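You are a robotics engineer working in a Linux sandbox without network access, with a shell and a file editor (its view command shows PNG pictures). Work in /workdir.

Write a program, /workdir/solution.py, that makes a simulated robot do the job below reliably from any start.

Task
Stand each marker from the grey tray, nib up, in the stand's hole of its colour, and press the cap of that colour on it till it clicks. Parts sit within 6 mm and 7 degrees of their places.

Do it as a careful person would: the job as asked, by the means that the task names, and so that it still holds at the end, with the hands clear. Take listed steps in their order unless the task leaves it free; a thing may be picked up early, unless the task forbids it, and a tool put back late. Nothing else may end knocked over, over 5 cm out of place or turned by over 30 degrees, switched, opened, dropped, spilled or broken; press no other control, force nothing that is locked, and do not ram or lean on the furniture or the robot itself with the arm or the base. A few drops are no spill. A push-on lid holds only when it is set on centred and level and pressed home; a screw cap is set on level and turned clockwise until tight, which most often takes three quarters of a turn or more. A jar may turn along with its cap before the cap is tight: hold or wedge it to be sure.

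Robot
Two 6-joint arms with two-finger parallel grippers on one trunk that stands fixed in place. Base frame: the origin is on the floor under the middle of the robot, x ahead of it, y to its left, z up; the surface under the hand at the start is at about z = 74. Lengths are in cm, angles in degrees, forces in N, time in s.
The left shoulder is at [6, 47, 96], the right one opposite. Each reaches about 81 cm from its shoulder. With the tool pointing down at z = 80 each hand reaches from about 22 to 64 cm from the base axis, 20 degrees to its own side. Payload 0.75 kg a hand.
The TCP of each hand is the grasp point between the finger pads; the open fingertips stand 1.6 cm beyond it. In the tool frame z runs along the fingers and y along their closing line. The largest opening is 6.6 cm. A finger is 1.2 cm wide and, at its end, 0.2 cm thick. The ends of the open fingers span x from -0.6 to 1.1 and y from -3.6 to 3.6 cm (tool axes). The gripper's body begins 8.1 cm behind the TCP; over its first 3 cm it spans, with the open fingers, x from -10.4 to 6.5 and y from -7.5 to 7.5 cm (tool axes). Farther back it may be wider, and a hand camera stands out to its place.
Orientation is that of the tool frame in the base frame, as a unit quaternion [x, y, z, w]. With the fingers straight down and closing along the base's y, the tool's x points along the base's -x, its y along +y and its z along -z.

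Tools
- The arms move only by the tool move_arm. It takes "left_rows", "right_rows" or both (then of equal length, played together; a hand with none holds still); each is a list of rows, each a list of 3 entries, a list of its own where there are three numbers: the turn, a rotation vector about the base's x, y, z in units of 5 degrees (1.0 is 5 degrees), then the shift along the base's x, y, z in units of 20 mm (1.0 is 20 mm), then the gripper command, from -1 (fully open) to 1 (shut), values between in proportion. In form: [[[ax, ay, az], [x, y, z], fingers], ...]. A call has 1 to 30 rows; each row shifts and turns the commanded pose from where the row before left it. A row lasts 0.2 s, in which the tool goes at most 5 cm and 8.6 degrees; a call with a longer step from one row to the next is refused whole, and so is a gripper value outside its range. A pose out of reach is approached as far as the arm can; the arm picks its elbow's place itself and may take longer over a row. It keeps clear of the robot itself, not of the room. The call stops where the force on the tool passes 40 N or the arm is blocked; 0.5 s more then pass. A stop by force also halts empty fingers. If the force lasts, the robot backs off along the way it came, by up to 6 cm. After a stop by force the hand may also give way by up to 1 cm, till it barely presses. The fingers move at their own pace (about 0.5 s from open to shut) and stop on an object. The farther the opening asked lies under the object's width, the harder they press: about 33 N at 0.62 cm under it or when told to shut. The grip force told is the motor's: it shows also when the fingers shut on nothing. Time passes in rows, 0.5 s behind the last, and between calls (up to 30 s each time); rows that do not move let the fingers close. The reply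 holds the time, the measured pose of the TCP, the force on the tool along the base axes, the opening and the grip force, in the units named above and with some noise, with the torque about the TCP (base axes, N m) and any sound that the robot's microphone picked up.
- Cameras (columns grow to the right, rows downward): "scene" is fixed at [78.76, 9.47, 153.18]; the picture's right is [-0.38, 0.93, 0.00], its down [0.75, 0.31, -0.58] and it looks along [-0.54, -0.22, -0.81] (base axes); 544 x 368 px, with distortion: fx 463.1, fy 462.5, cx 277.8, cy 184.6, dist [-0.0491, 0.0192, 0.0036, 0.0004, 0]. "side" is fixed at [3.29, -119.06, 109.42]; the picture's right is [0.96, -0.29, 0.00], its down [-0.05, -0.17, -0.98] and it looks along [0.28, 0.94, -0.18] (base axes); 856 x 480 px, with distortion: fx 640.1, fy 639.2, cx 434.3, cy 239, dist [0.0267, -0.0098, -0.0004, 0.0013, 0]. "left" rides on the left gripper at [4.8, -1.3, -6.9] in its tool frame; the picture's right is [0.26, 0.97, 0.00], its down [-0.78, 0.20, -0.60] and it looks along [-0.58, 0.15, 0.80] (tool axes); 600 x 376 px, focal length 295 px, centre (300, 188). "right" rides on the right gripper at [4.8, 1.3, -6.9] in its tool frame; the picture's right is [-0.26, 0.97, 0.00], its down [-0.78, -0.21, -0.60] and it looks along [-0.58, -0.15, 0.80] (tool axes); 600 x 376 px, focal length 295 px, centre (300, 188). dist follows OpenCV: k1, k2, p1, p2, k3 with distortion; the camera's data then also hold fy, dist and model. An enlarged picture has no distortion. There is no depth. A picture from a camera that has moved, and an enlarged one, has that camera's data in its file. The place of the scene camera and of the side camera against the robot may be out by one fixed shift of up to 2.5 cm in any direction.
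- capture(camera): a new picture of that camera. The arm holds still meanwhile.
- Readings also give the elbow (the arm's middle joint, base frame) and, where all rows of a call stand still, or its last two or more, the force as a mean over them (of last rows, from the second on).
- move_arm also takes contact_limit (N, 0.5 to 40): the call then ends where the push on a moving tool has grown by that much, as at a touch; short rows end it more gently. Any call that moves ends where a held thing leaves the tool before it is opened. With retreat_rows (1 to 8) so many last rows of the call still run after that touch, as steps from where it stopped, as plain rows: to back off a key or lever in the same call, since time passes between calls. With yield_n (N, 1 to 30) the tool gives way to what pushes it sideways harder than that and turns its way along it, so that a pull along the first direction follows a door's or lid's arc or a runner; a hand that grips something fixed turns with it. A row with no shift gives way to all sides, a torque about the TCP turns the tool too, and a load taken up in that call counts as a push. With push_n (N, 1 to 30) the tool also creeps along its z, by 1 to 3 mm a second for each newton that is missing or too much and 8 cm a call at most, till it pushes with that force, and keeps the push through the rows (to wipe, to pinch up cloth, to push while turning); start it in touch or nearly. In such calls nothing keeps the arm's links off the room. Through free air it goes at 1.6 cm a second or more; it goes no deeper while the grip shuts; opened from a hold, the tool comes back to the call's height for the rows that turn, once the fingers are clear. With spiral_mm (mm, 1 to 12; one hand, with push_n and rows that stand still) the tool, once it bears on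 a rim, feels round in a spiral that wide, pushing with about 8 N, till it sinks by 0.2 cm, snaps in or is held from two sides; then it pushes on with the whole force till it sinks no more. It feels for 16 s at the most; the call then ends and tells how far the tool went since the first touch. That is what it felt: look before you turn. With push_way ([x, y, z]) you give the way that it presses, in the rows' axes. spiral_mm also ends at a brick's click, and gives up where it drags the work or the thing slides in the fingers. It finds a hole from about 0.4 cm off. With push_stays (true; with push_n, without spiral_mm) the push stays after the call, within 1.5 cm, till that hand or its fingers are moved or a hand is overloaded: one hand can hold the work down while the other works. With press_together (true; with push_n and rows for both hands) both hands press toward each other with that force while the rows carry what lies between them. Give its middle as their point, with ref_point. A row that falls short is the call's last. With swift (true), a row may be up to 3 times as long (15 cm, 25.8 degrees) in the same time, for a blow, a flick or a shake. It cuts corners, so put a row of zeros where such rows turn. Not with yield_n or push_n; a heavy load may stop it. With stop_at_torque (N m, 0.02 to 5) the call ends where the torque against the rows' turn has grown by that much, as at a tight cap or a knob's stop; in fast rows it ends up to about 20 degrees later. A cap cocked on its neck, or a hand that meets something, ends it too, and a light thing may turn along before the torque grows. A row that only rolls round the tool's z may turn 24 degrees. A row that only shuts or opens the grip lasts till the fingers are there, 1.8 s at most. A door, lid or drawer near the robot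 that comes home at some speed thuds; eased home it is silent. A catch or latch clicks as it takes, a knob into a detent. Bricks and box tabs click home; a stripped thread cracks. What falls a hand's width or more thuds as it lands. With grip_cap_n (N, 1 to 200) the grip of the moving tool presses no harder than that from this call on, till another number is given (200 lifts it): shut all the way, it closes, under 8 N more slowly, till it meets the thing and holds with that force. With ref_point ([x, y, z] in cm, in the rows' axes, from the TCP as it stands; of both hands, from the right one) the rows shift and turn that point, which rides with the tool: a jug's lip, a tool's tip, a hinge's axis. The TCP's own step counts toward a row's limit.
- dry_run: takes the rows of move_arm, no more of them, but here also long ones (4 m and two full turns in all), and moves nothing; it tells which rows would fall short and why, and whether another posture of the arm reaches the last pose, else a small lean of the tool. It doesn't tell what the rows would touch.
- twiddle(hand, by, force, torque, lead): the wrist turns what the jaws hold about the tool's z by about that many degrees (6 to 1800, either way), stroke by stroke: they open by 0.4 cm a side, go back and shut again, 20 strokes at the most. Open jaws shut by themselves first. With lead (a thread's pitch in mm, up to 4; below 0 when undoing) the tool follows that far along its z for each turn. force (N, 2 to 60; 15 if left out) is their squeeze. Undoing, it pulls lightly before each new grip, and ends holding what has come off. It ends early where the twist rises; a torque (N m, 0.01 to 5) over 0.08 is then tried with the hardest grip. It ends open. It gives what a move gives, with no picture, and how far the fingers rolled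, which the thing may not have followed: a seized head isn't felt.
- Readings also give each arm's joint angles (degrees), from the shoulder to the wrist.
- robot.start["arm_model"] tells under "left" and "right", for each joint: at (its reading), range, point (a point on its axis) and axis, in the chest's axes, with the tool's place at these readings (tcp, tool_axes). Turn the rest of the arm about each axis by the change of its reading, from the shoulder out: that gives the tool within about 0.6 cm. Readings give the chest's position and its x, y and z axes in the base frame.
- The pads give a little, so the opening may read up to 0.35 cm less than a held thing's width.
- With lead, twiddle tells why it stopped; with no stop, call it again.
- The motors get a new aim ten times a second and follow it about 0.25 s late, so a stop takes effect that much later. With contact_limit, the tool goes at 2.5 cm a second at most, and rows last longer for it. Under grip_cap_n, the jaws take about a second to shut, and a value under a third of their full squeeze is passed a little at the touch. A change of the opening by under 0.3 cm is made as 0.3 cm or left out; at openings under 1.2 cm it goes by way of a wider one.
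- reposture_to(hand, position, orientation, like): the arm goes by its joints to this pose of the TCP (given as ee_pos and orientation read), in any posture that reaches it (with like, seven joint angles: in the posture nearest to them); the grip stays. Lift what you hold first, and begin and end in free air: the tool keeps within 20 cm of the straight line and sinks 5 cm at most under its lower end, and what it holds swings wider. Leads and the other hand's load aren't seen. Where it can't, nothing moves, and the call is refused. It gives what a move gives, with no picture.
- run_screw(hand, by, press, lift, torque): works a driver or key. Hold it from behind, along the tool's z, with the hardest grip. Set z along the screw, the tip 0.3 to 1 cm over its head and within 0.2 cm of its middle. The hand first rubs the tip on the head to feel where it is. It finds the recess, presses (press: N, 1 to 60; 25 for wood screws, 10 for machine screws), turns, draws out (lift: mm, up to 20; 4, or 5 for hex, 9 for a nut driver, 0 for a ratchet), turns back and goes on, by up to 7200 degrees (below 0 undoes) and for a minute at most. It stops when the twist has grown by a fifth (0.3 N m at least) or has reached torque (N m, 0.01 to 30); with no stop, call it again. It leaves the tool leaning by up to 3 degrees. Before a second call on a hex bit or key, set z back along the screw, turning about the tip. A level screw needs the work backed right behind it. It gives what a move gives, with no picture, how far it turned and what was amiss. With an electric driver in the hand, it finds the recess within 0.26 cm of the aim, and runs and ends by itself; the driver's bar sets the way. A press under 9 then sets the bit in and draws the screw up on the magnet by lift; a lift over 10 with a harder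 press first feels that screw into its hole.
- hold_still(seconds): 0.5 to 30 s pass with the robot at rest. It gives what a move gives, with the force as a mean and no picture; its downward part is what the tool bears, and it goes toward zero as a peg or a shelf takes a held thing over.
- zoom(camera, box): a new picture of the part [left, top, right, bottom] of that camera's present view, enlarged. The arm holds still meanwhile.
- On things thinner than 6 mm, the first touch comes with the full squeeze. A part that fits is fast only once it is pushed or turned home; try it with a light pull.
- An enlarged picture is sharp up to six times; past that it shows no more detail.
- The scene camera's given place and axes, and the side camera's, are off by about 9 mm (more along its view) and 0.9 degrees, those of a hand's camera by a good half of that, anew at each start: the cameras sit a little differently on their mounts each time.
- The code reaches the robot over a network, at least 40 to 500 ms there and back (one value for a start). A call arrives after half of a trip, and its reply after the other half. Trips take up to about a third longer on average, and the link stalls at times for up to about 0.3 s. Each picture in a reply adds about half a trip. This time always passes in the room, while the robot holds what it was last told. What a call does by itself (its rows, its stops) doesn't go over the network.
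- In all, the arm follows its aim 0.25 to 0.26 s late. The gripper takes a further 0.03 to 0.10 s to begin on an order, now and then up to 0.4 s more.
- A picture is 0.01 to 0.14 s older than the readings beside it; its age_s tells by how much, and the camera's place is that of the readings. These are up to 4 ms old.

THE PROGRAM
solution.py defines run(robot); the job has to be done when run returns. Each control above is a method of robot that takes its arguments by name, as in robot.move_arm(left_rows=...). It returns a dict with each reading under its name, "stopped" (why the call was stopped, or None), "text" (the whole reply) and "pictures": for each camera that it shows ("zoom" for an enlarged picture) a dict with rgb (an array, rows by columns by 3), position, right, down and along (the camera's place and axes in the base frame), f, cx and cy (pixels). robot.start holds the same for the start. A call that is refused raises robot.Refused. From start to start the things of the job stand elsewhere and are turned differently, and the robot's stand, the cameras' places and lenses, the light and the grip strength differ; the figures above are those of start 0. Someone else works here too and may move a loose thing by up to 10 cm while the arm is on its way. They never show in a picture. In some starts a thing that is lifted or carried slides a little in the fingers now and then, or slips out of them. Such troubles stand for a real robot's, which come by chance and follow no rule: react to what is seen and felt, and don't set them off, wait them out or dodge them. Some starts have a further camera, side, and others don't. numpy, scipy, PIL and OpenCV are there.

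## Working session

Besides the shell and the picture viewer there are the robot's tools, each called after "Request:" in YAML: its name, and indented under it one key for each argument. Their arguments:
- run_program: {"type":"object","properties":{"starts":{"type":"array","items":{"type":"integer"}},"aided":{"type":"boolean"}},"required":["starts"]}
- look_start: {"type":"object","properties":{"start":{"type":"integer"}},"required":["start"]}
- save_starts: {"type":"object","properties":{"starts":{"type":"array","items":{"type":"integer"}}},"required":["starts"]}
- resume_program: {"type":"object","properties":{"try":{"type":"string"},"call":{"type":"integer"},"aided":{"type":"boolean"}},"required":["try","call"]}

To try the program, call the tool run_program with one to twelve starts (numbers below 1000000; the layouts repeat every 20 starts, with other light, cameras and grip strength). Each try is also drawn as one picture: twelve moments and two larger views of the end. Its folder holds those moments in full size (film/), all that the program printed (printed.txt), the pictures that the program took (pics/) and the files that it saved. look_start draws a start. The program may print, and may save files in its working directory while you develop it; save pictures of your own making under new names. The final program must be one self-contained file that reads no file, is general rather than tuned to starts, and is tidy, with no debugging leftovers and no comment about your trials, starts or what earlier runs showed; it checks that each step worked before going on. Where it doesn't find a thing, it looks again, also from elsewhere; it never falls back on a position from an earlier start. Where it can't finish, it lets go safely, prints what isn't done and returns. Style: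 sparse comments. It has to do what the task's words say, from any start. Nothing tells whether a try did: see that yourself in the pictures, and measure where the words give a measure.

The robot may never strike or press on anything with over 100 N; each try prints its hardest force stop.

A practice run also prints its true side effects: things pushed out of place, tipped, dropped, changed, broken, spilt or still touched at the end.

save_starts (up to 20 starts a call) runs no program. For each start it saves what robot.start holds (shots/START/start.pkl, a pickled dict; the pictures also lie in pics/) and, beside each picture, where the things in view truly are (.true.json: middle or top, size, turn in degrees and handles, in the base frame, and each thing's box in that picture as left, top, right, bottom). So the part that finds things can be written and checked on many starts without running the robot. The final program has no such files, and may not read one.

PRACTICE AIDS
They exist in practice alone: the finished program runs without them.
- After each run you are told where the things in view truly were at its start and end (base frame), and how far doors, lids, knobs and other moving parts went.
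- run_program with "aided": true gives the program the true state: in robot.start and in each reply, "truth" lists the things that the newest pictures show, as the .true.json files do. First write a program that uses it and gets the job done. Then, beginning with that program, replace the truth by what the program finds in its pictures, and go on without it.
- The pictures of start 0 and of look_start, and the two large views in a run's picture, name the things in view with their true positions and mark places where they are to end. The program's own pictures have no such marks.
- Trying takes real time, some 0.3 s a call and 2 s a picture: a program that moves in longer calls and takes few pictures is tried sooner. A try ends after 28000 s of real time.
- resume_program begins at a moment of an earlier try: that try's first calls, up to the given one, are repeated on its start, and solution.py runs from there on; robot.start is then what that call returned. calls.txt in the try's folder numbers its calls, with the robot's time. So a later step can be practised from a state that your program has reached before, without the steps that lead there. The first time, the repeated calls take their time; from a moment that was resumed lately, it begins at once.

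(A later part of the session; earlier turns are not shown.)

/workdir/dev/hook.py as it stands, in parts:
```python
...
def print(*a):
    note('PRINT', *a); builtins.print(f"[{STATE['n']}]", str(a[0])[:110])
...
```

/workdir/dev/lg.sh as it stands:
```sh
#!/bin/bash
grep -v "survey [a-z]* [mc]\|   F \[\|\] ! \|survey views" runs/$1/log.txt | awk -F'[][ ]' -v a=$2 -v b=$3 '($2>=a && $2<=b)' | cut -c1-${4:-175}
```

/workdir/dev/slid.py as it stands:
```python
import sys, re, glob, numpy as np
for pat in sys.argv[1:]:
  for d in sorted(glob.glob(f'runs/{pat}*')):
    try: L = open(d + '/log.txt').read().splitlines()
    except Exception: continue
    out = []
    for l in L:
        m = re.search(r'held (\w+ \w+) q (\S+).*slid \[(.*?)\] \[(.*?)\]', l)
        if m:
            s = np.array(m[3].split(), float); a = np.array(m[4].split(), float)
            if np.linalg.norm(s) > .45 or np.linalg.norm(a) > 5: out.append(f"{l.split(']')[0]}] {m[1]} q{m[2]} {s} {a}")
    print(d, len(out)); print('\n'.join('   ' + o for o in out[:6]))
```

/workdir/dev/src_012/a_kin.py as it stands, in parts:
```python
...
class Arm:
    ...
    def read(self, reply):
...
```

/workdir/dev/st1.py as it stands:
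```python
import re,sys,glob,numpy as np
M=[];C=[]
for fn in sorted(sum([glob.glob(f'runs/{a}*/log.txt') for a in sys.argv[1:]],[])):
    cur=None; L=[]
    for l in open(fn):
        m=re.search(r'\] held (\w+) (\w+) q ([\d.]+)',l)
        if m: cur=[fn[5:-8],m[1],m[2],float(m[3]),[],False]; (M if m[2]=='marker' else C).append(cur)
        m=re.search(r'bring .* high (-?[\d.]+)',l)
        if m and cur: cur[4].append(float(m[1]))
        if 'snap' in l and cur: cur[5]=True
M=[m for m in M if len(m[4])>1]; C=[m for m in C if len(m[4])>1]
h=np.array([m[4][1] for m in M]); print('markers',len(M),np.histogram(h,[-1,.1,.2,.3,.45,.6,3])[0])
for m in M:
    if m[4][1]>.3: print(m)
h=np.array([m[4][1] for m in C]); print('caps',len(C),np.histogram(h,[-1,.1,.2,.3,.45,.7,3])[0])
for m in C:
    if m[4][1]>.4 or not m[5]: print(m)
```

Request:
run_program:
  starts: [52,53,54,55,56,57,58,59,62,64,67,70]
  aided: true

```text
start 52: the program ran to its end; ended at 1695 s after 677 calls; force stops 0; side effects: none; picture: runs/014_start52/film.png
truly, at the start (base frame, cm): yellow sketch marker middle [42.2, 12.5, 75.1], turned -90.0 degrees; pink sketch marker middle [42.2, -15.5, 75.1], turned -90.0 degrees; purple sketch marker middle [42.2, 21.5, 75.1], turned -90.0 degrees; orange sketch marker middle [42.2, -24.5, 75.1], turned -90.0 degrees; black whiteboard marker middle [41.5, 17.0, 75.2], turned -90.0 degrees; blue whiteboard marker middle [41.5, -29.0, 75.2], turned -90.0 degrees; red whiteboard marker middle [41.5, 26.0, 75.2], turned -90.0 degrees; green whiteboard marker middle [41.5, -20.0, 75.2], turned -90.0 degrees; black cap middle [31.7, -6.6, 74.8], turned 134.0 degrees; blue cap middle [49.6, 17.3, 75.2], turned 40.0 degrees; red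 cap middle [41.7, 4.2, 75.2], turned 0.0 degrees; green cap middle [42.5, -10.4, 75.2], turned 53.0 degrees; yellow cap middle [33.2, -33.6, 74.7], turned -14.0 degrees; pink cap middle [40.1, 9.4, 75.1], turned 57.0 degrees; purple cap middle [31.9, 15.0, 74.7], turned 96.0 degrees; orange cap middle [42.7, -2.5, 75.1], turned 163.0 degrees
truly, at the end (base frame, cm): yellow sketch marker middle [47.4, 5.7, 81.5], turned -119.0 degrees; pink sketch marker middle [47.4, 0.9, 81.5], turned -75.0 degrees; purple sketch marker middle [47.3, -3.8, 81.5], turned -117.0 degrees; orange sketch marker middle [47.2, -8.8, 81.5], turned -11.0 degrees; black whiteboard marker middle [51.9, 5.8, 82.4], turned -106.0 degrees; blue whiteboard marker middle [52.0, 0.9, 82.4], turned -74.0 degrees; red whiteboard marker middle [51.9, -3.8, 82.4], turned -118.0 degrees; green whiteboard marker middle [51.9, -8.6, 82.4], turned -75.0 degrees; black cap middle [51.9, 5.8, 87.4], turned -153.0 degrees; blue cap middle [52.0, 0.9, 87.4], turned 164.0 degrees; red cap middle [51.9, -3.8, 87.4], turned 116.0 degrees; green cap middle [51.9, -8.6, 87.4], turned -163.0 degrees; yellow cap middle [47.4, 5.6, 87.4], turned -153.0 degrees; pink cap middle [47.4, 1.0, 87.4], turned 165.0 degrees; purple cap middle [47.3, -3.8, 87.4], turned 170.0 degrees; orange cap middle [47.2, -8.8, 87.4], turned -161.0 degrees
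[499] the orange marker is not where it was
[677] All markers stand in their holes with their caps on.

start 53: the program ran to its end; ended at 1440 s after 627 calls; force stops 0; side effects: none; picture: runs/014_start53/film.png
truly, at the start (base frame, cm): yellow sketch marker middle [42.2, 17.5, 75.1], turned -90.0 degrees; pink sketch marker middle [42.2, -10.5, 75.1], turned -90.0 degrees; purple sketch marker middle [42.2, 26.5, 75.1], turned -90.0 degrees; orange sketch marker middle [42.2, -19.5, 75.1], turned -90.0 degrees; black whiteboard marker middle [41.5, 22.0, 75.2], turned -90.0 degrees; blue whiteboard marker middle [41.5, -24.0, 75.2], turned -90.0 degrees; red whiteboard marker middle [41.5, 31.0, 75.2], turned -90.0 degrees; green whiteboard marker middle [41.5, -15.0, 75.2], turned -90.0 degrees; black cap middle [51.1, -16.2, 75.2], turned 98.0 degrees; blue cap middle [35.7, 9.1, 75.2], turned -46.0 degrees; red cap middle [39.4, -3.5, 75.2], turned 38.0 degrees; green cap middle [41.0, 11.0, 76.1], turned 90.0 degrees; yellow cap middle [32.5, -29.6, 74.7], turned 29.0 degrees; pink cap middle [49.9, -26.2, 75.1], turned -175.0 degrees; purple cap middle [45.5, 36.2, 74.7], turned -173.0 degrees; orange cap middle [40.7, -0.3, 75.1], turned -45.0 degrees
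truly, at the end (base frame, cm): yellow sketch marker middle [47.3, 10.4, 81.5], turned -65.0 degrees; pink sketch marker middle [47.5, 5.6, 81.5], turned -67.0 degrees; purple sketch marker middle [47.3, 0.8, 81.5], turned -97.0 degrees; orange sketch marker middle [47.3, -4.0, 81.5], turned -78.0 degrees; black whiteboard marker middle [52.0, 10.5, 82.4], turned -106.0 degrees; blue whiteboard marker middle [52.0, 5.6, 82.4], turned -67.0 degrees; red whiteboard marker middle [52.0, 0.7, 82.4], turned -103.0 degrees; green whiteboard marker middle [52.0, -4.0, 82.4], turned -75.0 degrees; black cap middle [52.0, 10.5, 87.4], turned -157.0 degrees; blue cap middle [52.0, 5.6, 87.4], turned 163.0 degrees; red cap middle [52.0, 0.7, 87.4], turned -144.0 degrees; green cap middle [52.0, -4.0, 87.4], turned 156.0 degrees; yellow cap middle [47.3, 10.5, 87.4], turned -153.0 degrees; pink cap middle [47.5, 5.6, 87.4], turned -177.0 degrees; purple cap middle [47.4, 0.8, 87.4], turned 168.0 degrees; orange cap middle [47.4, -4.0, 87.4], turned 27.0 degrees
[508] the orange cap is not where it was
[627] All markers stand in their holes with their caps on.

start 54: the program ran to its end; ended at 1568 s after 658 calls; force stops 0; side effects: none; picture: runs/014_start54/film.png
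truly, at the start (base frame, cm): yellow sketch marker middle [37.2, 12.5, 75.1], turned -90.0 degrees; pink sketch marker middle [37.2, -15.5, 75.1], turned -90.0 degrees; purple sketch marker middle [37.2, 21.5, 75.1], turned -90.0 degrees; orange sketch marker middle [37.2, -24.5, 75.1], turned -90.0 degrees; black whiteboard marker middle [36.5, 17.0, 75.2], turned -90.0 degrees; blue whiteboard marker middle [36.5, -29.0, 75.2], turned -90.0 degrees; red whiteboard marker middle [36.5, 26.0, 75.2], turned -90.0 degrees; green whiteboard marker middle [36.5, -20.0, 75.2], turned -90.0 degrees; black cap middle [34.7, -9.4, 75.2], turned -77.0 degrees; blue cap middle [30.1, -10.8, 75.2], turned 105.0 degrees; red cap middle [37.1, 9.2, 75.2], turned -97.0 degrees; green cap middle [27.5, -22.6, 74.8], turned 87.0 degrees; yellow cap middle [46.2, 14.8, 75.1], turned 25.0 degrees; pink cap middle [37.9, -12.6, 75.1], turned 68.0 degrees; purple cap middle [46.0, -15.1, 75.1], turned 11.0 degrees; orange cap middle [27.4, 5.1, 74.7], turned 81.0 degrees
truly, at the end (base frame, cm): yellow sketch marker middle [42.3, 5.7, 81.5], turned -103.0 degrees; pink sketch marker middle [42.3, 0.9, 81.5], turned -77.0 degrees; purple sketch marker middle [42.5, -3.8, 81.5], turned -108.0 degrees; orange sketch marker middle [42.4, -8.8, 81.5], turned -76.0 degrees; black whiteboard marker middle [47.0, 5.8, 82.4], turned -108.0 degrees; blue whiteboard marker middle [47.0, 0.9, 82.4], turned -77.0 degrees; red whiteboard marker middle [47.0, -3.9, 82.4], turned -118.0 degrees; green whiteboard marker middle [47.0, -8.6, 82.4], turned -75.0 degrees; black cap middle [47.0, 5.8, 87.4], turned -168.0 degrees; blue cap middle [47.0, 0.9, 87.4], turned -163.0 degrees; red cap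 middle [47.0, -3.9, 87.4], turned 148.0 degrees; green cap middle [47.0, -8.6, 87.4], turned -165.0 degrees; yellow cap middle [42.3, 5.7, 87.4], turned 166.0 degrees; pink cap middle [42.3, 0.9, 87.4], turned -164.0 degrees; purple cap middle [42.5, -3.8, 87.4], turned -164.0 degrees; orange cap middle [42.4, -8.8, 87.4], turned 152.0 degrees
[658] All markers stand in their holes with their caps on.

start 55: the program ran to its end; ended at 1325 s after 608 calls; force stops 0; side effects: none; picture: runs/014_start55/film.png
truly, at the start (base frame, cm): yellow sketch marker middle [42.2, 7.5, 75.1], turned -90.0 degrees; pink sketch marker middle [42.2, -20.5, 75.1], turned -90.0 degrees; purple sketch marker middle [42.2, 16.5, 75.1], turned -90.0 degrees; orange sketch marker middle [42.2, -29.5, 75.1], turned -90.0 degrees; black whiteboard marker middle [41.5, 12.0, 75.2], turned -90.0 degrees; blue whiteboard marker middle [41.5, -34.0, 75.2], turned -90.0 degrees; red whiteboard marker middle [41.5, 21.0, 75.2], turned -90.0 degrees; green whiteboard marker middle [41.5, -25.0, 75.2], turned -90.0 degrees; black cap middle [31.8, -16.3, 74.8], turned 94.0 degrees; blue cap middle [50.7, -25.6, 75.2], turned 20.0 degrees; red cap middle [32.2, -4.0, 74.8], turned -76.0 degrees; green cap middle [35.6, -2.4, 75.2], turned -147.0 degrees; yellow cap middle [51.0, -29.0, 75.1], turned -114.0 degrees; pink cap middle [32.0, -25.8, 74.7], turned 72.0 degrees; purple cap middle [39.1, -14.0, 75.1], turned -126.0 degrees; orange cap middle [32.0, 13.0, 74.7], turned 73.0 degrees
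truly, at the end (base frame, cm): yellow sketch marker middle [47.4, 0.6, 81.5], turned -105.0 degrees; pink sketch marker middle [47.3, -4.2, 81.5], turned -79.0 degrees; purple sketch marker middle [47.3, -8.9, 81.5], turned -130.0 degrees; orange sketch marker middle [47.4, -13.8, 81.5], turned -84.0 degrees; black whiteboard marker middle [52.1, 0.6, 82.4], turned -115.0 degrees; blue whiteboard marker middle [52.1, -4.1, 82.4], turned -74.0 degrees; red whiteboard marker middle [51.9, -8.9, 82.4], turned -116.0 degrees; green whiteboard marker middle [52.1, -13.8, 82.4], turned -75.0 degrees; black cap middle [52.1, 0.6, 87.4], turned -156.0 degrees; blue cap middle [52.1, -4.1, 87.4], turned -166.0 degrees; red cap middle [51.9, -8.9, 87.4], turned -164.0 degrees; green cap middle [52.1, -13.8, 87.4], turned -157.0 degrees; yellow cap middle [47.4, 0.6, 87.4], turned -164.0 degrees; pink cap middle [47.3, -4.2, 87.4], turned -145.0 degrees; purple cap middle [47.3, -9.0, 87.4], turned -157.0 degrees; orange cap middle [47.4, -13.8, 87.4], turned 160.0 degrees
[608] All markers stand in their holes with their caps on.

start 56: the program ran to its end; ended at 1397 s after 617 calls; force stops 0; side effects: none; picture: runs/014_start56/film.png
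truly, at the start (base frame, cm): yellow sketch marker middle [37.2, 12.5, 75.1], turned -90.0 degrees; pink sketch marker middle [37.2, -15.5, 75.1], turned -90.0 degrees; purple sketch marker middle [37.2, 21.5, 75.1], turned -90.0 degrees; orange sketch marker middle [37.2, -24.5, 75.1], turned -90.0 degrees; black whiteboard marker middle [36.5, 17.0, 75.2], turned -90.0 degrees; blue whiteboard marker middle [36.5, -29.0, 75.2], turned -90.0 degrees; red whiteboard marker middle [36.5, 26.0, 75.2], turned -90.0 degrees; green whiteboard marker middle [36.5, -20.0, 75.2], turned -90.0 degrees; black cap middle [27.2, 14.6, 74.8], turned -108.0 degrees; blue cap middle [46.3, -19.6, 75.2], turned 177.0 degrees; red cap middle [34.4, -34.1, 74.8], turned 176.0 degrees; green cap middle [36.3, -1.2, 75.2], turned -23.0 degrees; yellow cap middle [26.8, -10.1, 74.7], turned -73.0 degrees; pink cap middle [32.8, -4.0, 75.1], turned 82.0 degrees; purple cap middle [31.5, 6.0, 75.9], turned 90.0 degrees; orange cap middle [37.9, 2.1, 75.1], turned -56.0 degrees
truly, at the end (base frame, cm): yellow sketch marker middle [42.4, 5.6, 81.5], turned -105.0 degrees; pink sketch marker middle [42.4, 1.0, 81.5], turned -74.0 degrees; purple sketch marker middle [42.4, -4.0, 81.5], turned -107.0 degrees; orange sketch marker middle [42.2, -8.7, 81.5], turned -82.0 degrees; black whiteboard marker middle [46.9, 5.7, 82.4], turned -105.0 degrees; blue whiteboard marker middle [47.0, 0.9, 82.4], turned -76.0 degrees; red whiteboard marker middle [46.9, -3.8, 82.4], turned -114.0 degrees; green whiteboard marker middle [47.0, -8.8, 82.4], turned -75.0 degrees; black cap middle [46.9, 5.7, 87.4], turned 153.0 degrees; blue cap middle [47.0, 0.9, 87.4], turned -164.0 degrees; red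 cap middle [46.9, -3.8, 87.4], turned -166.0 degrees; green cap middle [47.0, -8.8, 87.4], turned 173.0 degrees; yellow cap middle [42.5, 5.6, 87.4], turned -166.0 degrees; pink cap middle [42.4, 1.0, 87.4], turned -169.0 degrees; purple cap middle [42.5, -4.0, 87.4], turned -165.0 degrees; orange cap middle [42.3, -8.7, 87.4], turned 103.0 degrees
[617] All markers stand in their holes with their caps on.

start 57: the program ran to its end; ended at 1495 s after 657 calls; force stops 0; side effects: none; picture: runs/014_start57/film.png
truly, at the start (base frame, cm): yellow sketch marker middle [42.2, 17.5, 75.1], turned -90.0 degrees; pink sketch marker middle [42.2, -10.5, 75.1], turned -90.0 degrees; purple sketch marker middle [42.2, 26.5, 75.1], turned -90.0 degrees; orange sketch marker middle [42.2, -19.5, 75.1], turned -90.0 degrees; black whiteboard marker middle [41.5, 22.0, 75.2], turned -90.0 degrees; blue whiteboard marker middle [41.5, -24.0, 75.2], turned -90.0 degrees; red whiteboard marker middle [41.5, 31.0, 75.2], turned -90.0 degrees; green whiteboard marker middle [41.5, -15.0, 75.2], turned -90.0 degrees; black cap middle [33.3, -29.7, 74.8], turned 127.0 degrees; blue cap middle [32.1, 3.8, 74.8], turned 85.0 degrees; red cap middle [31.9, 13.1, 74.8], turned 67.0 degrees; green cap middle [35.9, 36.3, 74.8], turned -7.0 degrees; yellow cap middle [32.6, 20.9, 74.7], turned -87.0 degrees; pink cap middle [41.0, -4.0, 75.9], turned 90.0 degrees; purple cap middle [32.2, -1.2, 74.7], turned 172.0 degrees; orange cap middle [34.8, -7.0, 75.1], turned -86.0 degrees
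truly, at the end (base frame, cm): yellow sketch marker middle [47.9, 10.1, 81.5], turned -83.0 degrees; pink sketch marker middle [48.3, 5.4, 81.5], turned -65.0 degrees; purple sketch marker middle [48.5, 0.5, 81.5], turned -99.0 degrees; orange sketch marker middle [48.5, -4.2, 81.5], turned -73.0 degrees; black whiteboard marker middle [52.5, 10.3, 82.4], turned -112.0 degrees; blue whiteboard marker middle [52.8, 5.5, 82.4], turned -65.0 degrees; red whiteboard marker middle [53.0, 0.8, 82.4], turned -113.0 degrees; green whiteboard marker middle [53.2, -4.1, 82.4], turned -67.0 degrees; black cap middle [52.5, 10.3, 87.4], turned -163.0 degrees; blue cap middle [52.8, 5.5, 87.4], turned -175.0 degrees; red cap middle [53.0, 0.8, 87.4], turned 159.0 degrees; green cap middle [53.2, -4.1, 87.4], turned 162.0 degrees; yellow cap middle [47.9, 10.1, 87.4], turned 166.0 degrees; pink cap middle [48.3, 5.4, 87.4], turned 114.0 degrees; purple cap middle [48.5, 0.5, 87.4], turned -135.0 degrees; orange cap middle [48.6, -4.2, 87.4], turned -124.0 degrees
[514] the fingers missed the orange cap
[657] All markers stand in their holes with their caps on.

start 58: the program ran to its end; ended at 1431 s after 653 calls; force stops 0; side effects: none; picture: runs/014_start58/film.png
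truly, at the start (base frame, cm): yellow sketch marker middle [42.2, 12.5, 75.1], turned -90.0 degrees; pink sketch marker middle [42.2, -15.5, 75.1], turned -90.0 degrees; purple sketch marker middle [42.2, 21.5, 75.1], turned -90.0 degrees; orange sketch marker middle [42.2, -24.5, 75.1], turned -90.0 degrees; black whiteboard marker middle [41.5, 17.0, 75.2], turned -90.0 degrees; blue whiteboard marker middle [41.5, -29.0, 75.2], turned -90.0 degrees; red whiteboard marker middle [41.5, 26.0, 75.2], turned -90.0 degrees; green whiteboard marker middle [41.5, -20.0, 75.2], turned -90.0 degrees; black cap middle [33.9, -34.3, 74.8], turned 158.0 degrees; blue cap middle [37.5, -10.4, 75.2], turned 77.0 degrees; red cap middle [32.1, -18.3, 74.8], turned 90.0 degrees; green cap middle [31.5, 5.1, 74.8], turned 162.0 degrees; yellow cap middle [37.4, -7.3, 75.1], turned 4.0 degrees; pink cap middle [39.1, 4.9, 75.1], turned -96.0 degrees; purple cap middle [32.3, -23.8, 74.7], turned -112.0 degrees; orange cap middle [35.3, 9.0, 75.1], turned 83.0 degrees
truly, at the end (base frame, cm): yellow sketch marker middle [47.3, 5.6, 81.5], turned -109.0 degrees; pink sketch marker middle [47.3, 1.0, 81.5], turned -72.0 degrees; purple sketch marker middle [47.2, -4.0, 81.5], turned -112.0 degrees; orange sketch marker middle [47.2, -8.7, 81.5], turned -72.0 degrees; black whiteboard marker middle [52.0, 5.6, 82.4], turned -106.0 degrees; blue whiteboard marker middle [52.1, 0.9, 82.4], turned -76.0 degrees; red whiteboard marker middle [51.9, -4.0, 82.4], turned -115.0 degrees; green whiteboard marker middle [52.1, -8.8, 82.4], turned -73.0 degrees; black cap middle [52.0, 5.6, 87.4], turned -155.0 degrees; blue cap middle [52.1, 0.9, 87.4], turned -164.0 degrees; red cap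 middle [51.9, -4.0, 87.4], turned -161.0 degrees; green cap middle [52.1, -8.8, 87.4], turned 103.0 degrees; yellow cap middle [47.3, 5.6, 87.4], turned -163.0 degrees; pink cap middle [47.3, 1.0, 87.4], turned 166.0 degrees; purple cap middle [47.3, -4.0, 87.4], turned 177.0 degrees; orange cap middle [47.3, -8.7, 87.4], turned 157.0 degrees
[653] All markers stand in their holes with their caps on.

start 59: the program ran to its end; ended at 1503 s after 680 calls; force stops 0; side effects: none; picture: runs/014_start59/film.png
truly, at the start (base frame, cm): yellow sketch marker middle [37.2, 7.5, 75.1], turned -90.0 degrees; pink sketch marker middle [37.2, -20.5, 75.1], turned -90.0 degrees; purple sketch marker middle [37.2, 16.5, 75.1], turned -90.0 degrees; orange sketch marker middle [37.2, -29.5, 75.1], turned -90.0 degrees; black whiteboard marker middle [36.5, 12.0, 75.2], turned -90.0 degrees; blue whiteboard marker middle [36.5, -34.0, 75.2], turned -90.0 degrees; red whiteboard marker middle [36.5, 21.0, 75.2], turned -90.0 degrees; green whiteboard marker middle [36.5, -25.0, 75.2], turned -90.0 degrees; black cap middle [36.8, -2.8, 75.2], turned -66.0 degrees; blue cap middle [30.1, 4.3, 75.2], turned -100.0 degrees; red cap middle [31.5, -38.4, 74.8], turned 180.0 degrees; green cap middle [26.8, 13.0, 74.8], turned 89.0 degrees; yellow cap middle [33.6, -12.4, 75.1], turned -151.0 degrees; pink cap middle [27.1, -7.8, 74.7], turned 71.0 degrees; purple cap middle [30.6, -17.1, 75.1], turned -74.0 degrees; orange cap middle [46.1, 13.9, 75.1], turned 102.0 degrees
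truly, at the end (base frame, cm): yellow sketch marker middle [42.1, 0.3, 81.5], turned -103.0 degrees; pink sketch marker middle [42.1, -4.4, 81.5], turned -82.0 degrees; purple sketch marker middle [42.2, -9.3, 81.5], turned -126.0 degrees; orange sketch marker middle [42.2, -13.9, 81.5], turned -88.0 degrees; black whiteboard marker middle [46.8, 0.3, 82.4], turned -106.0 degrees; blue whiteboard marker middle [46.8, -4.4, 82.4], turned -87.0 degrees; red whiteboard marker middle [46.9, -9.2, 82.4], turned -125.0 degrees; green whiteboard marker middle [46.9, -14.1, 82.4], turned -83.0 degrees; black cap middle [46.8, 0.3, 87.4], turned 36.0 degrees; blue cap middle [46.8, -4.4, 87.4], turned -147.0 degrees; red cap middle [46.9, -9.2, 87.4], turned -171.0 degrees; green cap middle [46.9, -14.1, 87.4], turned -162.0 degrees; yellow cap middle [42.1, 0.3, 87.4], turned 172.0 degrees; pink cap middle [42.1, -4.4, 87.4], turned -131.0 degrees; purple cap middle [42.2, -9.3, 87.4], turned 163.0 degrees; orange cap middle [42.3, -13.9, 87.4], turned -159.0 degrees
[191] the fingers missed the blue cap
[680] All markers stand in their holes with their caps on.

start 62: the program ran to its end; ended at 1530 s after 682 calls; force stops 0; side effects: none; picture: runs/014_start62/film.png
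truly, at the start (base frame, cm): yellow sketch marker middle [47.2, 7.5, 75.1], turned -90.0 degrees; pink sketch marker middle [47.2, -20.5, 75.1], turned -90.0 degrees; purple sketch marker middle [47.2, 16.5, 75.1], turned -90.0 degrees; orange sketch marker middle [47.2, -29.5, 75.1], turned -90.0 degrees; black whiteboard marker middle [46.5, 12.0, 75.2], turned -90.0 degrees; blue whiteboard marker middle [46.5, -34.0, 75.2], turned -90.0 degrees; red whiteboard marker middle [46.5, 21.0, 75.2], turned -90.0 degrees; green whiteboard marker middle [46.5, -25.0, 75.2], turned -90.0 degrees; black cap middle [36.8, -14.0, 74.8], turned -129.0 degrees; blue cap middle [42.5, -10.0, 75.2], turned 40.0 degrees; red cap middle [41.3, -17.5, 75.2], turned 91.0 degrees; green cap middle [37.4, -30.9, 74.8], turned -99.0 degrees; yellow cap middle [45.6, -15.5, 75.1], turned 160.0 degrees; pink cap middle [46.1, -5.8, 75.1], turned 50.0 degrees; purple cap middle [55.8, -21.5, 75.1], turned -17.0 degrees; orange cap middle [37.6, 2.9, 74.7], turned -101.0 degrees
truly, at the end (base frame, cm): yellow sketch marker middle [52.0, 0.1, 81.5], turned -113.0 degrees; pink sketch marker middle [52.1, -4.7, 81.5], turned -77.0 degrees; purple sketch marker middle [52.3, -9.5, 81.5], turned -124.0 degrees; orange sketch marker middle [52.2, -14.2, 81.5], turned -82.0 degrees; black whiteboard marker middle [56.7, 0.2, 82.4], turned -144.0 degrees; blue whiteboard marker middle [56.8, -4.6, 82.4], turned -71.0 degrees; red whiteboard marker middle [56.8, -9.5, 82.4], turned -123.0 degrees; green whiteboard marker middle [56.9, -14.2, 82.4], turned -68.0 degrees; black cap middle [56.7, 0.2, 87.4], turned -151.0 degrees; blue cap middle [56.8, -4.6, 87.4], turned -155.0 degrees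; red cap middle [56.8, -9.5, 87.4], turned -177.0 degrees; green cap middle [56.9, -14.2, 87.4], turned -163.0 degrees; yellow cap middle [52.1, 0.1, 87.4], turned 130.0 degrees; pink cap middle [52.1, -4.7, 87.4], turned -164.0 degrees; purple cap middle [52.3, -9.5, 87.4], turned 170.0 degrees; orange cap middle [52.3, -14.2, 87.4], turned -161.0 degrees
[616] the fingers missed the yellow cap
[682] All markers stand in their holes with their caps on.

start 64: the program ran to its end; ended at 1520 s after 637 calls; force stops 0; side effects: none; picture: runs/014_start64/film.png
truly, at the start (base frame, cm): yellow sketch marker middle [47.2, 12.5, 75.1], turned -90.0 degrees; pink sketch marker middle [47.2, -15.5, 75.1], turned -90.0 degrees; purple sketch marker middle [47.2, 21.5, 75.1], turned -90.0 degrees; orange sketch marker middle [47.2, -24.5, 75.1], turned -90.0 degrees; black whiteboard marker middle [46.5, 17.0, 75.2], turned -90.0 degrees; blue whiteboard marker middle [46.5, -29.0, 75.2], turned -90.0 degrees; red whiteboard marker middle [46.5, 26.0, 75.2], turned -90.0 degrees; green whiteboard marker middle [46.5, -20.0, 75.2], turned -90.0 degrees; black cap middle [36.8, 25.8, 74.8], turned -110.0 degrees; blue cap middle [44.7, 31.3, 74.8], turned 162.0 degrees; red cap middle [37.2, -21.5, 74.8], turned 77.0 degrees; green cap middle [42.9, 9.5, 75.2], turned 68.0 degrees; yellow cap middle [47.0, -7.9, 75.1], turned 104.0 degrees; pink cap middle [36.5, 1.2, 74.7], turned 8.0 degrees; purple cap middle [54.9, 16.7, 75.1], turned -64.0 degrees; orange cap middle [42.4, -12.1, 75.1], turned 39.0 degrees
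truly, at the end (base frame, cm): yellow sketch marker middle [52.3, 5.7, 81.5], turned -103.0 degrees; pink sketch marker middle [52.4, 1.0, 81.5], turned -62.0 degrees; purple sketch marker middle [52.3, -3.8, 81.5], turned -113.0 degrees; orange sketch marker middle [52.4, -8.7, 81.5], turned -74.0 degrees; black whiteboard marker middle [57.0, 5.7, 82.4], turned -106.0 degrees; blue whiteboard marker middle [56.9, 1.0, 82.4], turned -75.0 degrees; red whiteboard marker middle [56.9, -3.9, 82.4], turned -116.0 degrees; green whiteboard marker middle [57.0, -8.8, 82.4], turned -75.0 degrees; black cap middle [57.0, 5.7, 87.4], turned 168.0 degrees; blue cap middle [56.9, 1.0, 87.4], turned 150.0 degrees; red cap middle [56.9, -3.9, 87.4], turned -165.0 degrees; green cap middle [57.0, -8.8, 87.4], turned 155.0 degrees; yellow cap middle [52.3, 5.7, 87.4], turned -154.0 degrees; pink cap middle [52.4, 1.0, 87.4], turned 113.0 degrees; purple cap middle [52.3, -3.8, 87.4], turned 136.0 degrees; orange cap middle [52.4, -8.7, 87.4], turned -165.0 degrees
[637] All markers stand in their holes with their caps on.

start 67: the program ran to its end; ended at 1486 s after 649 calls; force stops 0; side effects: none; picture: runs/014_start67/film.png
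truly, at the start (base frame, cm): yellow sketch marker middle [42.2, 22.5, 75.1], turned -90.0 degrees; pink sketch marker middle [42.2, -5.5, 75.1], turned -90.0 degrees; purple sketch marker middle [42.2, 31.5, 75.1], turned -90.0 degrees; orange sketch marker middle [42.2, -14.5, 75.1], turned -90.0 degrees; black whiteboard marker middle [41.5, 27.0, 75.2], turned -90.0 degrees; blue whiteboard marker middle [41.5, -19.0, 75.2], turned -90.0 degrees; red whiteboard marker middle [41.5, 36.0, 75.2], turned -90.0 degrees; green whiteboard marker middle [41.5, -10.0, 75.2], turned -90.0 degrees; black cap middle [31.9, -15.8, 74.8], turned 72.0 degrees; blue cap middle [39.9, 17.1, 75.2], turned -154.0 degrees; red cap middle [32.2, -20.0, 74.8], turned 81.0 degrees; green cap middle [49.8, 26.2, 75.2], turned -86.0 degrees; yellow cap middle [32.6, -10.1, 74.7], turned 83.0 degrees; pink cap middle [38.7, 3.0, 75.1], turned 85.0 degrees; purple cap middle [40.9, 9.8, 75.1], turned 155.0 degrees; orange cap middle [49.9, 37.8, 75.1], turned -27.0 degrees
truly, at the end (base frame, cm): yellow sketch marker middle [47.3, 15.5, 81.5], turned -96.0 degrees; pink sketch marker middle [47.3, 10.8, 81.5], turned -70.0 degrees; purple sketch marker middle [47.4, 6.0, 81.5], turned -104.0 degrees; orange sketch marker middle [47.5, 1.2, 81.5], turned -77.0 degrees; black whiteboard marker middle [52.0, 15.6, 82.4], turned -98.0 degrees; blue whiteboard marker middle [52.1, 10.8, 82.4], turned -66.0 degrees; red whiteboard marker middle [52.1, 5.9, 82.4], turned -107.0 degrees; green whiteboard marker middle [52.1, 1.2, 82.4], turned -27.0 degrees; black cap middle [52.0, 15.6, 87.4], turned 139.0 degrees; blue cap middle [52.1, 10.8, 87.4], turned 161.0 degrees; red cap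 middle [52.1, 5.9, 87.4], turned -144.0 degrees; green cap middle [52.1, 1.2, 87.4], turned 167.0 degrees; yellow cap middle [47.4, 15.5, 87.4], turned -144.0 degrees; pink cap middle [47.3, 10.8, 87.4], turned -175.0 degrees; purple cap middle [47.5, 6.0, 87.4], turned -180.0 degrees; orange cap middle [47.5, 1.2, 87.4], turned 157.0 degrees
[649] All markers stand in their holes with their caps on.

start 70: the program ran to its end; ended at 1584 s after 603 calls; force stops 0; side effects: none; picture: runs/014_start70/film.png
truly, at the start (base frame, cm): yellow sketch marker middle [39.4, 14.7, 75.2], turned -78.0 degrees; pink sketch marker middle [45.2, -12.7, 75.2], turned -78.0 degrees; purple sketch marker middle [37.5, 23.5, 75.2], turned -78.0 degrees; orange sketch marker middle [47.0, -21.5, 75.2], turned -78.0 degrees; black whiteboard marker middle [37.7, 19.0, 75.3], turned -78.0 degrees; blue whiteboard marker middle [47.3, -26.0, 75.3], turned -78.0 degrees; red whiteboard marker middle [35.8, 27.8, 75.2], turned -78.0 degrees; green whiteboard marker middle [45.4, -17.2, 75.3], turned -78.0 degrees; black cap middle [32.9, -20.0, 74.8], turned 71.0 degrees; blue cap middle [39.2, -0.6, 75.2], turned -63.0 degrees; red cap middle [36.3, -6.6, 75.2], turned -98.0 degrees; green cap middle [51.5, 35.3, 74.8], turned 173.0 degrees; yellow cap middle [40.7, -26.8, 75.2], turned 122.0 degrees; pink cap middle [35.7, 8.9, 75.1], turned -56.0 degrees; purple cap middle [33.0, 10.8, 75.1], turned -126.0 degrees; orange cap middle [39.9, 35.6, 74.7], turned 53.0 degrees
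truly, at the end (base frame, cm): yellow sketch marker middle [45.4, 8.9, 81.6], turned -106.0 degrees; pink sketch marker middle [46.4, 4.2, 81.6], turned -58.0 degrees; purple sketch marker middle [47.4, -0.4, 81.6], turned -135.0 degrees; orange sketch marker middle [48.5, -5.1, 81.7], turned -9.0 degrees; black whiteboard marker middle [50.0, 10.0, 82.5], turned -110.0 degrees; blue whiteboard marker middle [51.0, 5.4, 82.5], turned -68.0 degrees; red whiteboard marker middle [52.0, 0.7, 82.6], turned -99.0 degrees; green whiteboard marker middle [53.1, -4.1, 82.6], turned -80.0 degrees; black cap middle [50.0, 10.0, 87.6], turned -152.0 degrees; blue cap middle [51.0, 5.4, 87.6], turned -37.0 degrees; red cap middle [52.0, 0.7, 87.6], turned -137.0 degrees; green cap middle [53.0, -4.1, 87.6], turned 165.0 degrees; yellow cap middle [45.4, 8.9, 87.5], turned -177.0 degrees; pink cap middle [46.4, 4.2, 87.5], turned -39.0 degrees; purple cap middle [47.4, -0.4, 87.5], turned 93.0 degrees; orange cap middle [48.5, -5.1, 87.5], turned 170.0 degrees
[168] the blue cap is not where it was
[603] All markers stand in their holes with their caps on.
```

```bash
cd /workdir && dev/lg.sh 014_start57 485 560 190 | grep -v "bring" | head -24; echo; dev/lg.sh 014_start59 180 240 190 | head -12; echo; dev/lg.sh 014_start62 600 665 190 | head -12; echo;  grep "blue cap" runs/014_start70/log.txt | head -8 | cut -c1-170; python3 dev/st1.py 014 2>&1 | tail -15
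```

```text
[486 1115s] < take 1.32
[491 1132s] stand [-0.06  0.04  0.   -0.  ]
[493 1132s] held orange marker q 0.71 c [48.   -3.02 86.93] yaw -173 tilt 0.9 | err [0.4  0.48 0.03] tyaw -75.0 ttilt 1 slid [-0.1   0.    0.16] [-0.01 -0.88  0.03]
[498 1141s] settle 4 [ 0.06  0.04 -0.01] 0.35
[500 1146s] > let_go 1.32 [46.6  -3.57 82.49] [  60.   45.   95. -114.   45.  141.]
[504 1150s] standing orange marker q 0.78 c [47.77 -3.22 81.58] yaw -37 tilt 0.2 | err [0.47 0.58 0.08] tyaw -75.0 ttilt 0 off [-0.03 -0.07 -0.03]
[508 1165s] near orange cap q 0.90 c [35.17 -6.67 75.09] yaw -81 tilt 89.9 | err [ 0.37  0.33 -0.01] tyaw -92.0 ttilt 91 cert 0.27 m 0.25
[508 1165s] > take orange cap right cost 1.6 gap 0.17 open 2.56 c [-0.02  0.    0.95] tilt 20 q [ 48.  39.  95.  27.  36. 108.]
[514 1181s] PRINT the fingers missed the orange cap
[514 1181s] > survey 
[533 1223s] stand [0.28 0.2  0.   0.07]
[551 1258s] near orange cap q 0.93 c [35.25 -6.71 75.11] yaw -89 tilt 89.7 | err [0.35 0.29 0.01] tyaw -94.0 ttilt 91 cert 0.56 m 0.27
[551 1258s] > take orange cap right cost 0.3 gap 0.45 open 2.56 c [0.4 0.  1.1] tilt 20 q [ 48.  37.  98.  25.  32. 117.]
[556 1272s] < take 1.62

[181 434s] near blue cap q 0.96 c [30.33  4.65 75.08] yaw -99 tilt 89.9 | err [ 0.23  0.35 -0.12] tyaw -100.0 ttilt 91 cert 0.26 m 0.26
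[181 434s] > take blue cap right cost 1.1 gap 0.22 open 2.38 c [1.25 0.37 1.35] tilt 20 q [ 63.  44.  84.  11.  33. 154.]
[191 456s] PRINT the fingers missed the blue cap
[191 456s] > survey 
[227 528s] near blue cap q 0.96 c [30.15  5.08 75.05] yaw -91 tilt 90.0 | err [ 0.45  0.48 -0.15] tyaw -91.0 ttilt 91 cert 0.48 m 0.20
[232 544s] near blue cap q 0.88 c [29.97  4.93 75.08] yaw -91 tilt 89.7 | err [ 0.27  0.33 -0.12] tyaw -91.0 ttilt 91 cert 0.61 m 0.13
[232 544s] > take blue cap right cost 0.2 gap 0.50 open 2.38 c [0.4  0.37 1.04] tilt 20 q [ 62.  47.  79.  14.  37. 143.]
[236 556s] < take 1.75

[605 1373s] near yellow cap q 0.93 c [ 45.93 -15.63  75.1 ] yaw 165 tilt 90.0 | err [ 0.33 -0.13 -0.  ] tyaw 79.0 ttilt 91 cert 0.33 m 0.33
[605 1373s] > take yellow cap right cost 0.2 gap 0.47 open 4.22 c [0.4  0.   1.15] end q [ 30.  38. 101.  45.  28.  98.]
[609 1381s] settle 1 [-0.09  0.53  0.43] 0.37
[610 1382s] settle 1 [-0.08  0.47  0.38] 0.48
[611 1384s] settle 1 [-0.06  0.47  0.38] 0.82
[612 1385s] settle 1 [-0.05  0.42  0.32] 0.28
[613 1387s] settle 1 [-0.02  0.38  0.3 ] 0.73
[616 1391s] PRINT the fingers missed the yellow cap
[616 1391s] > survey 
[619 1400s] stand [-0.01 -0.41  0.    0.07]
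[655 1470s] near yellow cap q 0.94 c [ 43.07 -19.27  75.1 ] yaw 176 tilt 90.0 | err [ 0.37 -0.17 -0.  ] tyaw -95.0 ttilt 91 cert 0.27 m 0.26
[655 1470s] > take yellow cap right cost 0.7 gap 0.28 open 2.26 c [-0.02 -0.37  0.95] tilt 20 q [  43.   33.  106.  -30.   30. -108.]

[78 226s] survey blue cap q 0.80 c [39.42 -0.19 75.28] yaw -41 tilt 91.5 | err [0.22 0.41 0.08] tyaw -63.0 ttilt 91 cert 0.02 m 0.12
[166 487s] near-bad blue cap NONE [40.8, 1.4, 75.3]
[166 487s] > look_aside blue cap
[168 492s] near-bad blue cap NONE [40.8, 1.4, 75.3]
[168 492s] PRINT the blue cap is not where it was
[201 559s] survey blue cap q 0.64 c [40.9   1.85 75.38] yaw -20 tilt 90.6 | err [0.1  0.45 0.08] tyaw -111.0 ttilt 91 cert 0.01 m 0.05
[205 587s] near blue cap q 0.96 c [40.94  1.95 75.32] yaw -20 tilt 89.9 | err [0.14 0.55 0.02] tyaw -111.0 ttilt 91 cert 0.29 m 0.28
[205 587s] > take blue cap right cost 0.4 gap 0.41 open 4.50 c [0.4  0.   1.08] end q [ 51.  48.  79.  18.  28. 147.]
markers 97 [72 22  2  0  0  1]
['014_start53', 'orange', 'marker', 0.77, [-0.02, 0.95, -0.51], False]
caps 97 [65 19 10  2  1  0]
['014_start57', 'black', 'cap', 0.82, [0.05, 0.62, 0.14], True]
['014_start67', 'orange', 'cap', 0.61, [0.04, 0.43, 1.41, -1.13], False]
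```

```bash
cd /workdir && cat > dev/takes.py <<'EOF'
import sys,re,glob,numpy as np
rows=[]
for d in sorted(sum((glob.glob(f'runs/{p}*') for p in sys.argv[1:]),[])):
    L=open(d+'/log.txt').read().splitlines()
    for i,l in enumerate(L):
        m=re.search(r'> take (\w+) (\w+) (\w+) cost (\S+) gap (\S+) open (\S+) c \[(.*?)\] (end|tilt \S+)',l)
        if not m: continue
        res=next(x for x in L[i+1:] if '< take' in x or '! take' in x)
        c=np.array(m[7].split(),float); n=int(res[1:].split()[0])-int(l[1:].split()[0])
        rows.append((m[2],'end' if m[8]=='end' else 'aside' if c[1] else 'side',float(m[5]),'!' in res,n,d[5:],l.split(']')[0]))
for kind in ('side','aside','end'):
    for lo,hi in ((-9,.05),(.05,.15),(.15,.25),(.25,.35),(.35,9)):
        R=[r for r in rows if r[0]=='cap' and r[1]==kind and lo<=r[2]<hi]
        if R: print(kind,lo,hi,len(R),'missed',sum(r[3] for r in R),'long',sum(r[4]>7 for r in R),[r[5]+r[6] for r in R if r[3]])
R=[r for r in rows if r[0]=='marker']; print('marker',len(R),sum(r[3] for r in R))
EOF
python3 dev/takes.py 011 012 013 014; python3 dev/slid.py 013 014 | grep -v '^$' | grep -v " 0$"
```

```text
side -9 0.05 4 missed 2 long 3 ['011_start5[153 424s', '011_start5[194 521s']
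side 0.05 0.15 5 missed 1 long 2 ['011_start14[151 411s']
side 0.15 0.25 9 missed 1 long 0 ['014_start57[508 1165s']
side 0.25 0.35 25 missed 0 long 4 []
side 0.35 9 241 missed 0 long 34 []
aside -9 0.05 1 missed 0 long 1 []
aside 0.05 0.15 3 missed 1 long 0 ['013_start48[299 805s']
aside 0.15 0.25 11 missed 1 long 4 ['014_start59[181 434s']
aside 0.25 0.35 23 missed 0 long 2 []
aside 0.35 9 24 missed 1 long 3 ['012_start17[597 1538s']
end -9 0.05 1 missed 1 long 1 ['012_start15[250 596s']
end 0.05 0.15 1 missed 0 long 0 []
end 0.15 0.25 4 missed 0 long 0 []
end 0.25 0.35 13 missed 0 long 4 []
end 0.35 9 88 missed 1 long 12 ['014_start62[605 1373s']
marker 313 0
runs/013_start47 1
   [561 1307s] orange cap q0.69 [-0.41 -0.02 -0.63] [-0.03 21.32 -0.15]
runs/013_start50 2
   [331 831s] green cap q0.81 [-0.54  0.09 -0.14] [ 0.1   0.15 -0.27]
   [655 1561s] yellow cap q0.60 [-0.13 -0.02 -0.45] [-0.06 -0.22  0.15]
runs/014_start53 2
   [306 719s] black cap q0.79 [ 0.55 -0.04 -0.08] [ 0.09 -1.44  0.25]
   [438 1041s] pink cap q0.95 [-0.45  0.03  0.25] [ 0.01 -8.47 -0.08]
runs/014_start54 1
   [185 464s] blue cap q0.90 [ 0.12 -0.01 -0.04] [-0.06 -6.17  0.32]
runs/014_start57 1
   [563 1289s] orange cap q0.80 [-0.31 -0.02  0.5 ] [ 0.04  3.69 -0.12]
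runs/014_start58 1
   [266 601s] green cap q0.82 [ 0.02 -0.01 -0.53] [-0.03  3.21  0.08]
runs/014_start64 1
   [482 1152s] orange marker q0.66 [-0.44  0.05  0.14] [-0.08 -2.25  0.23]
```

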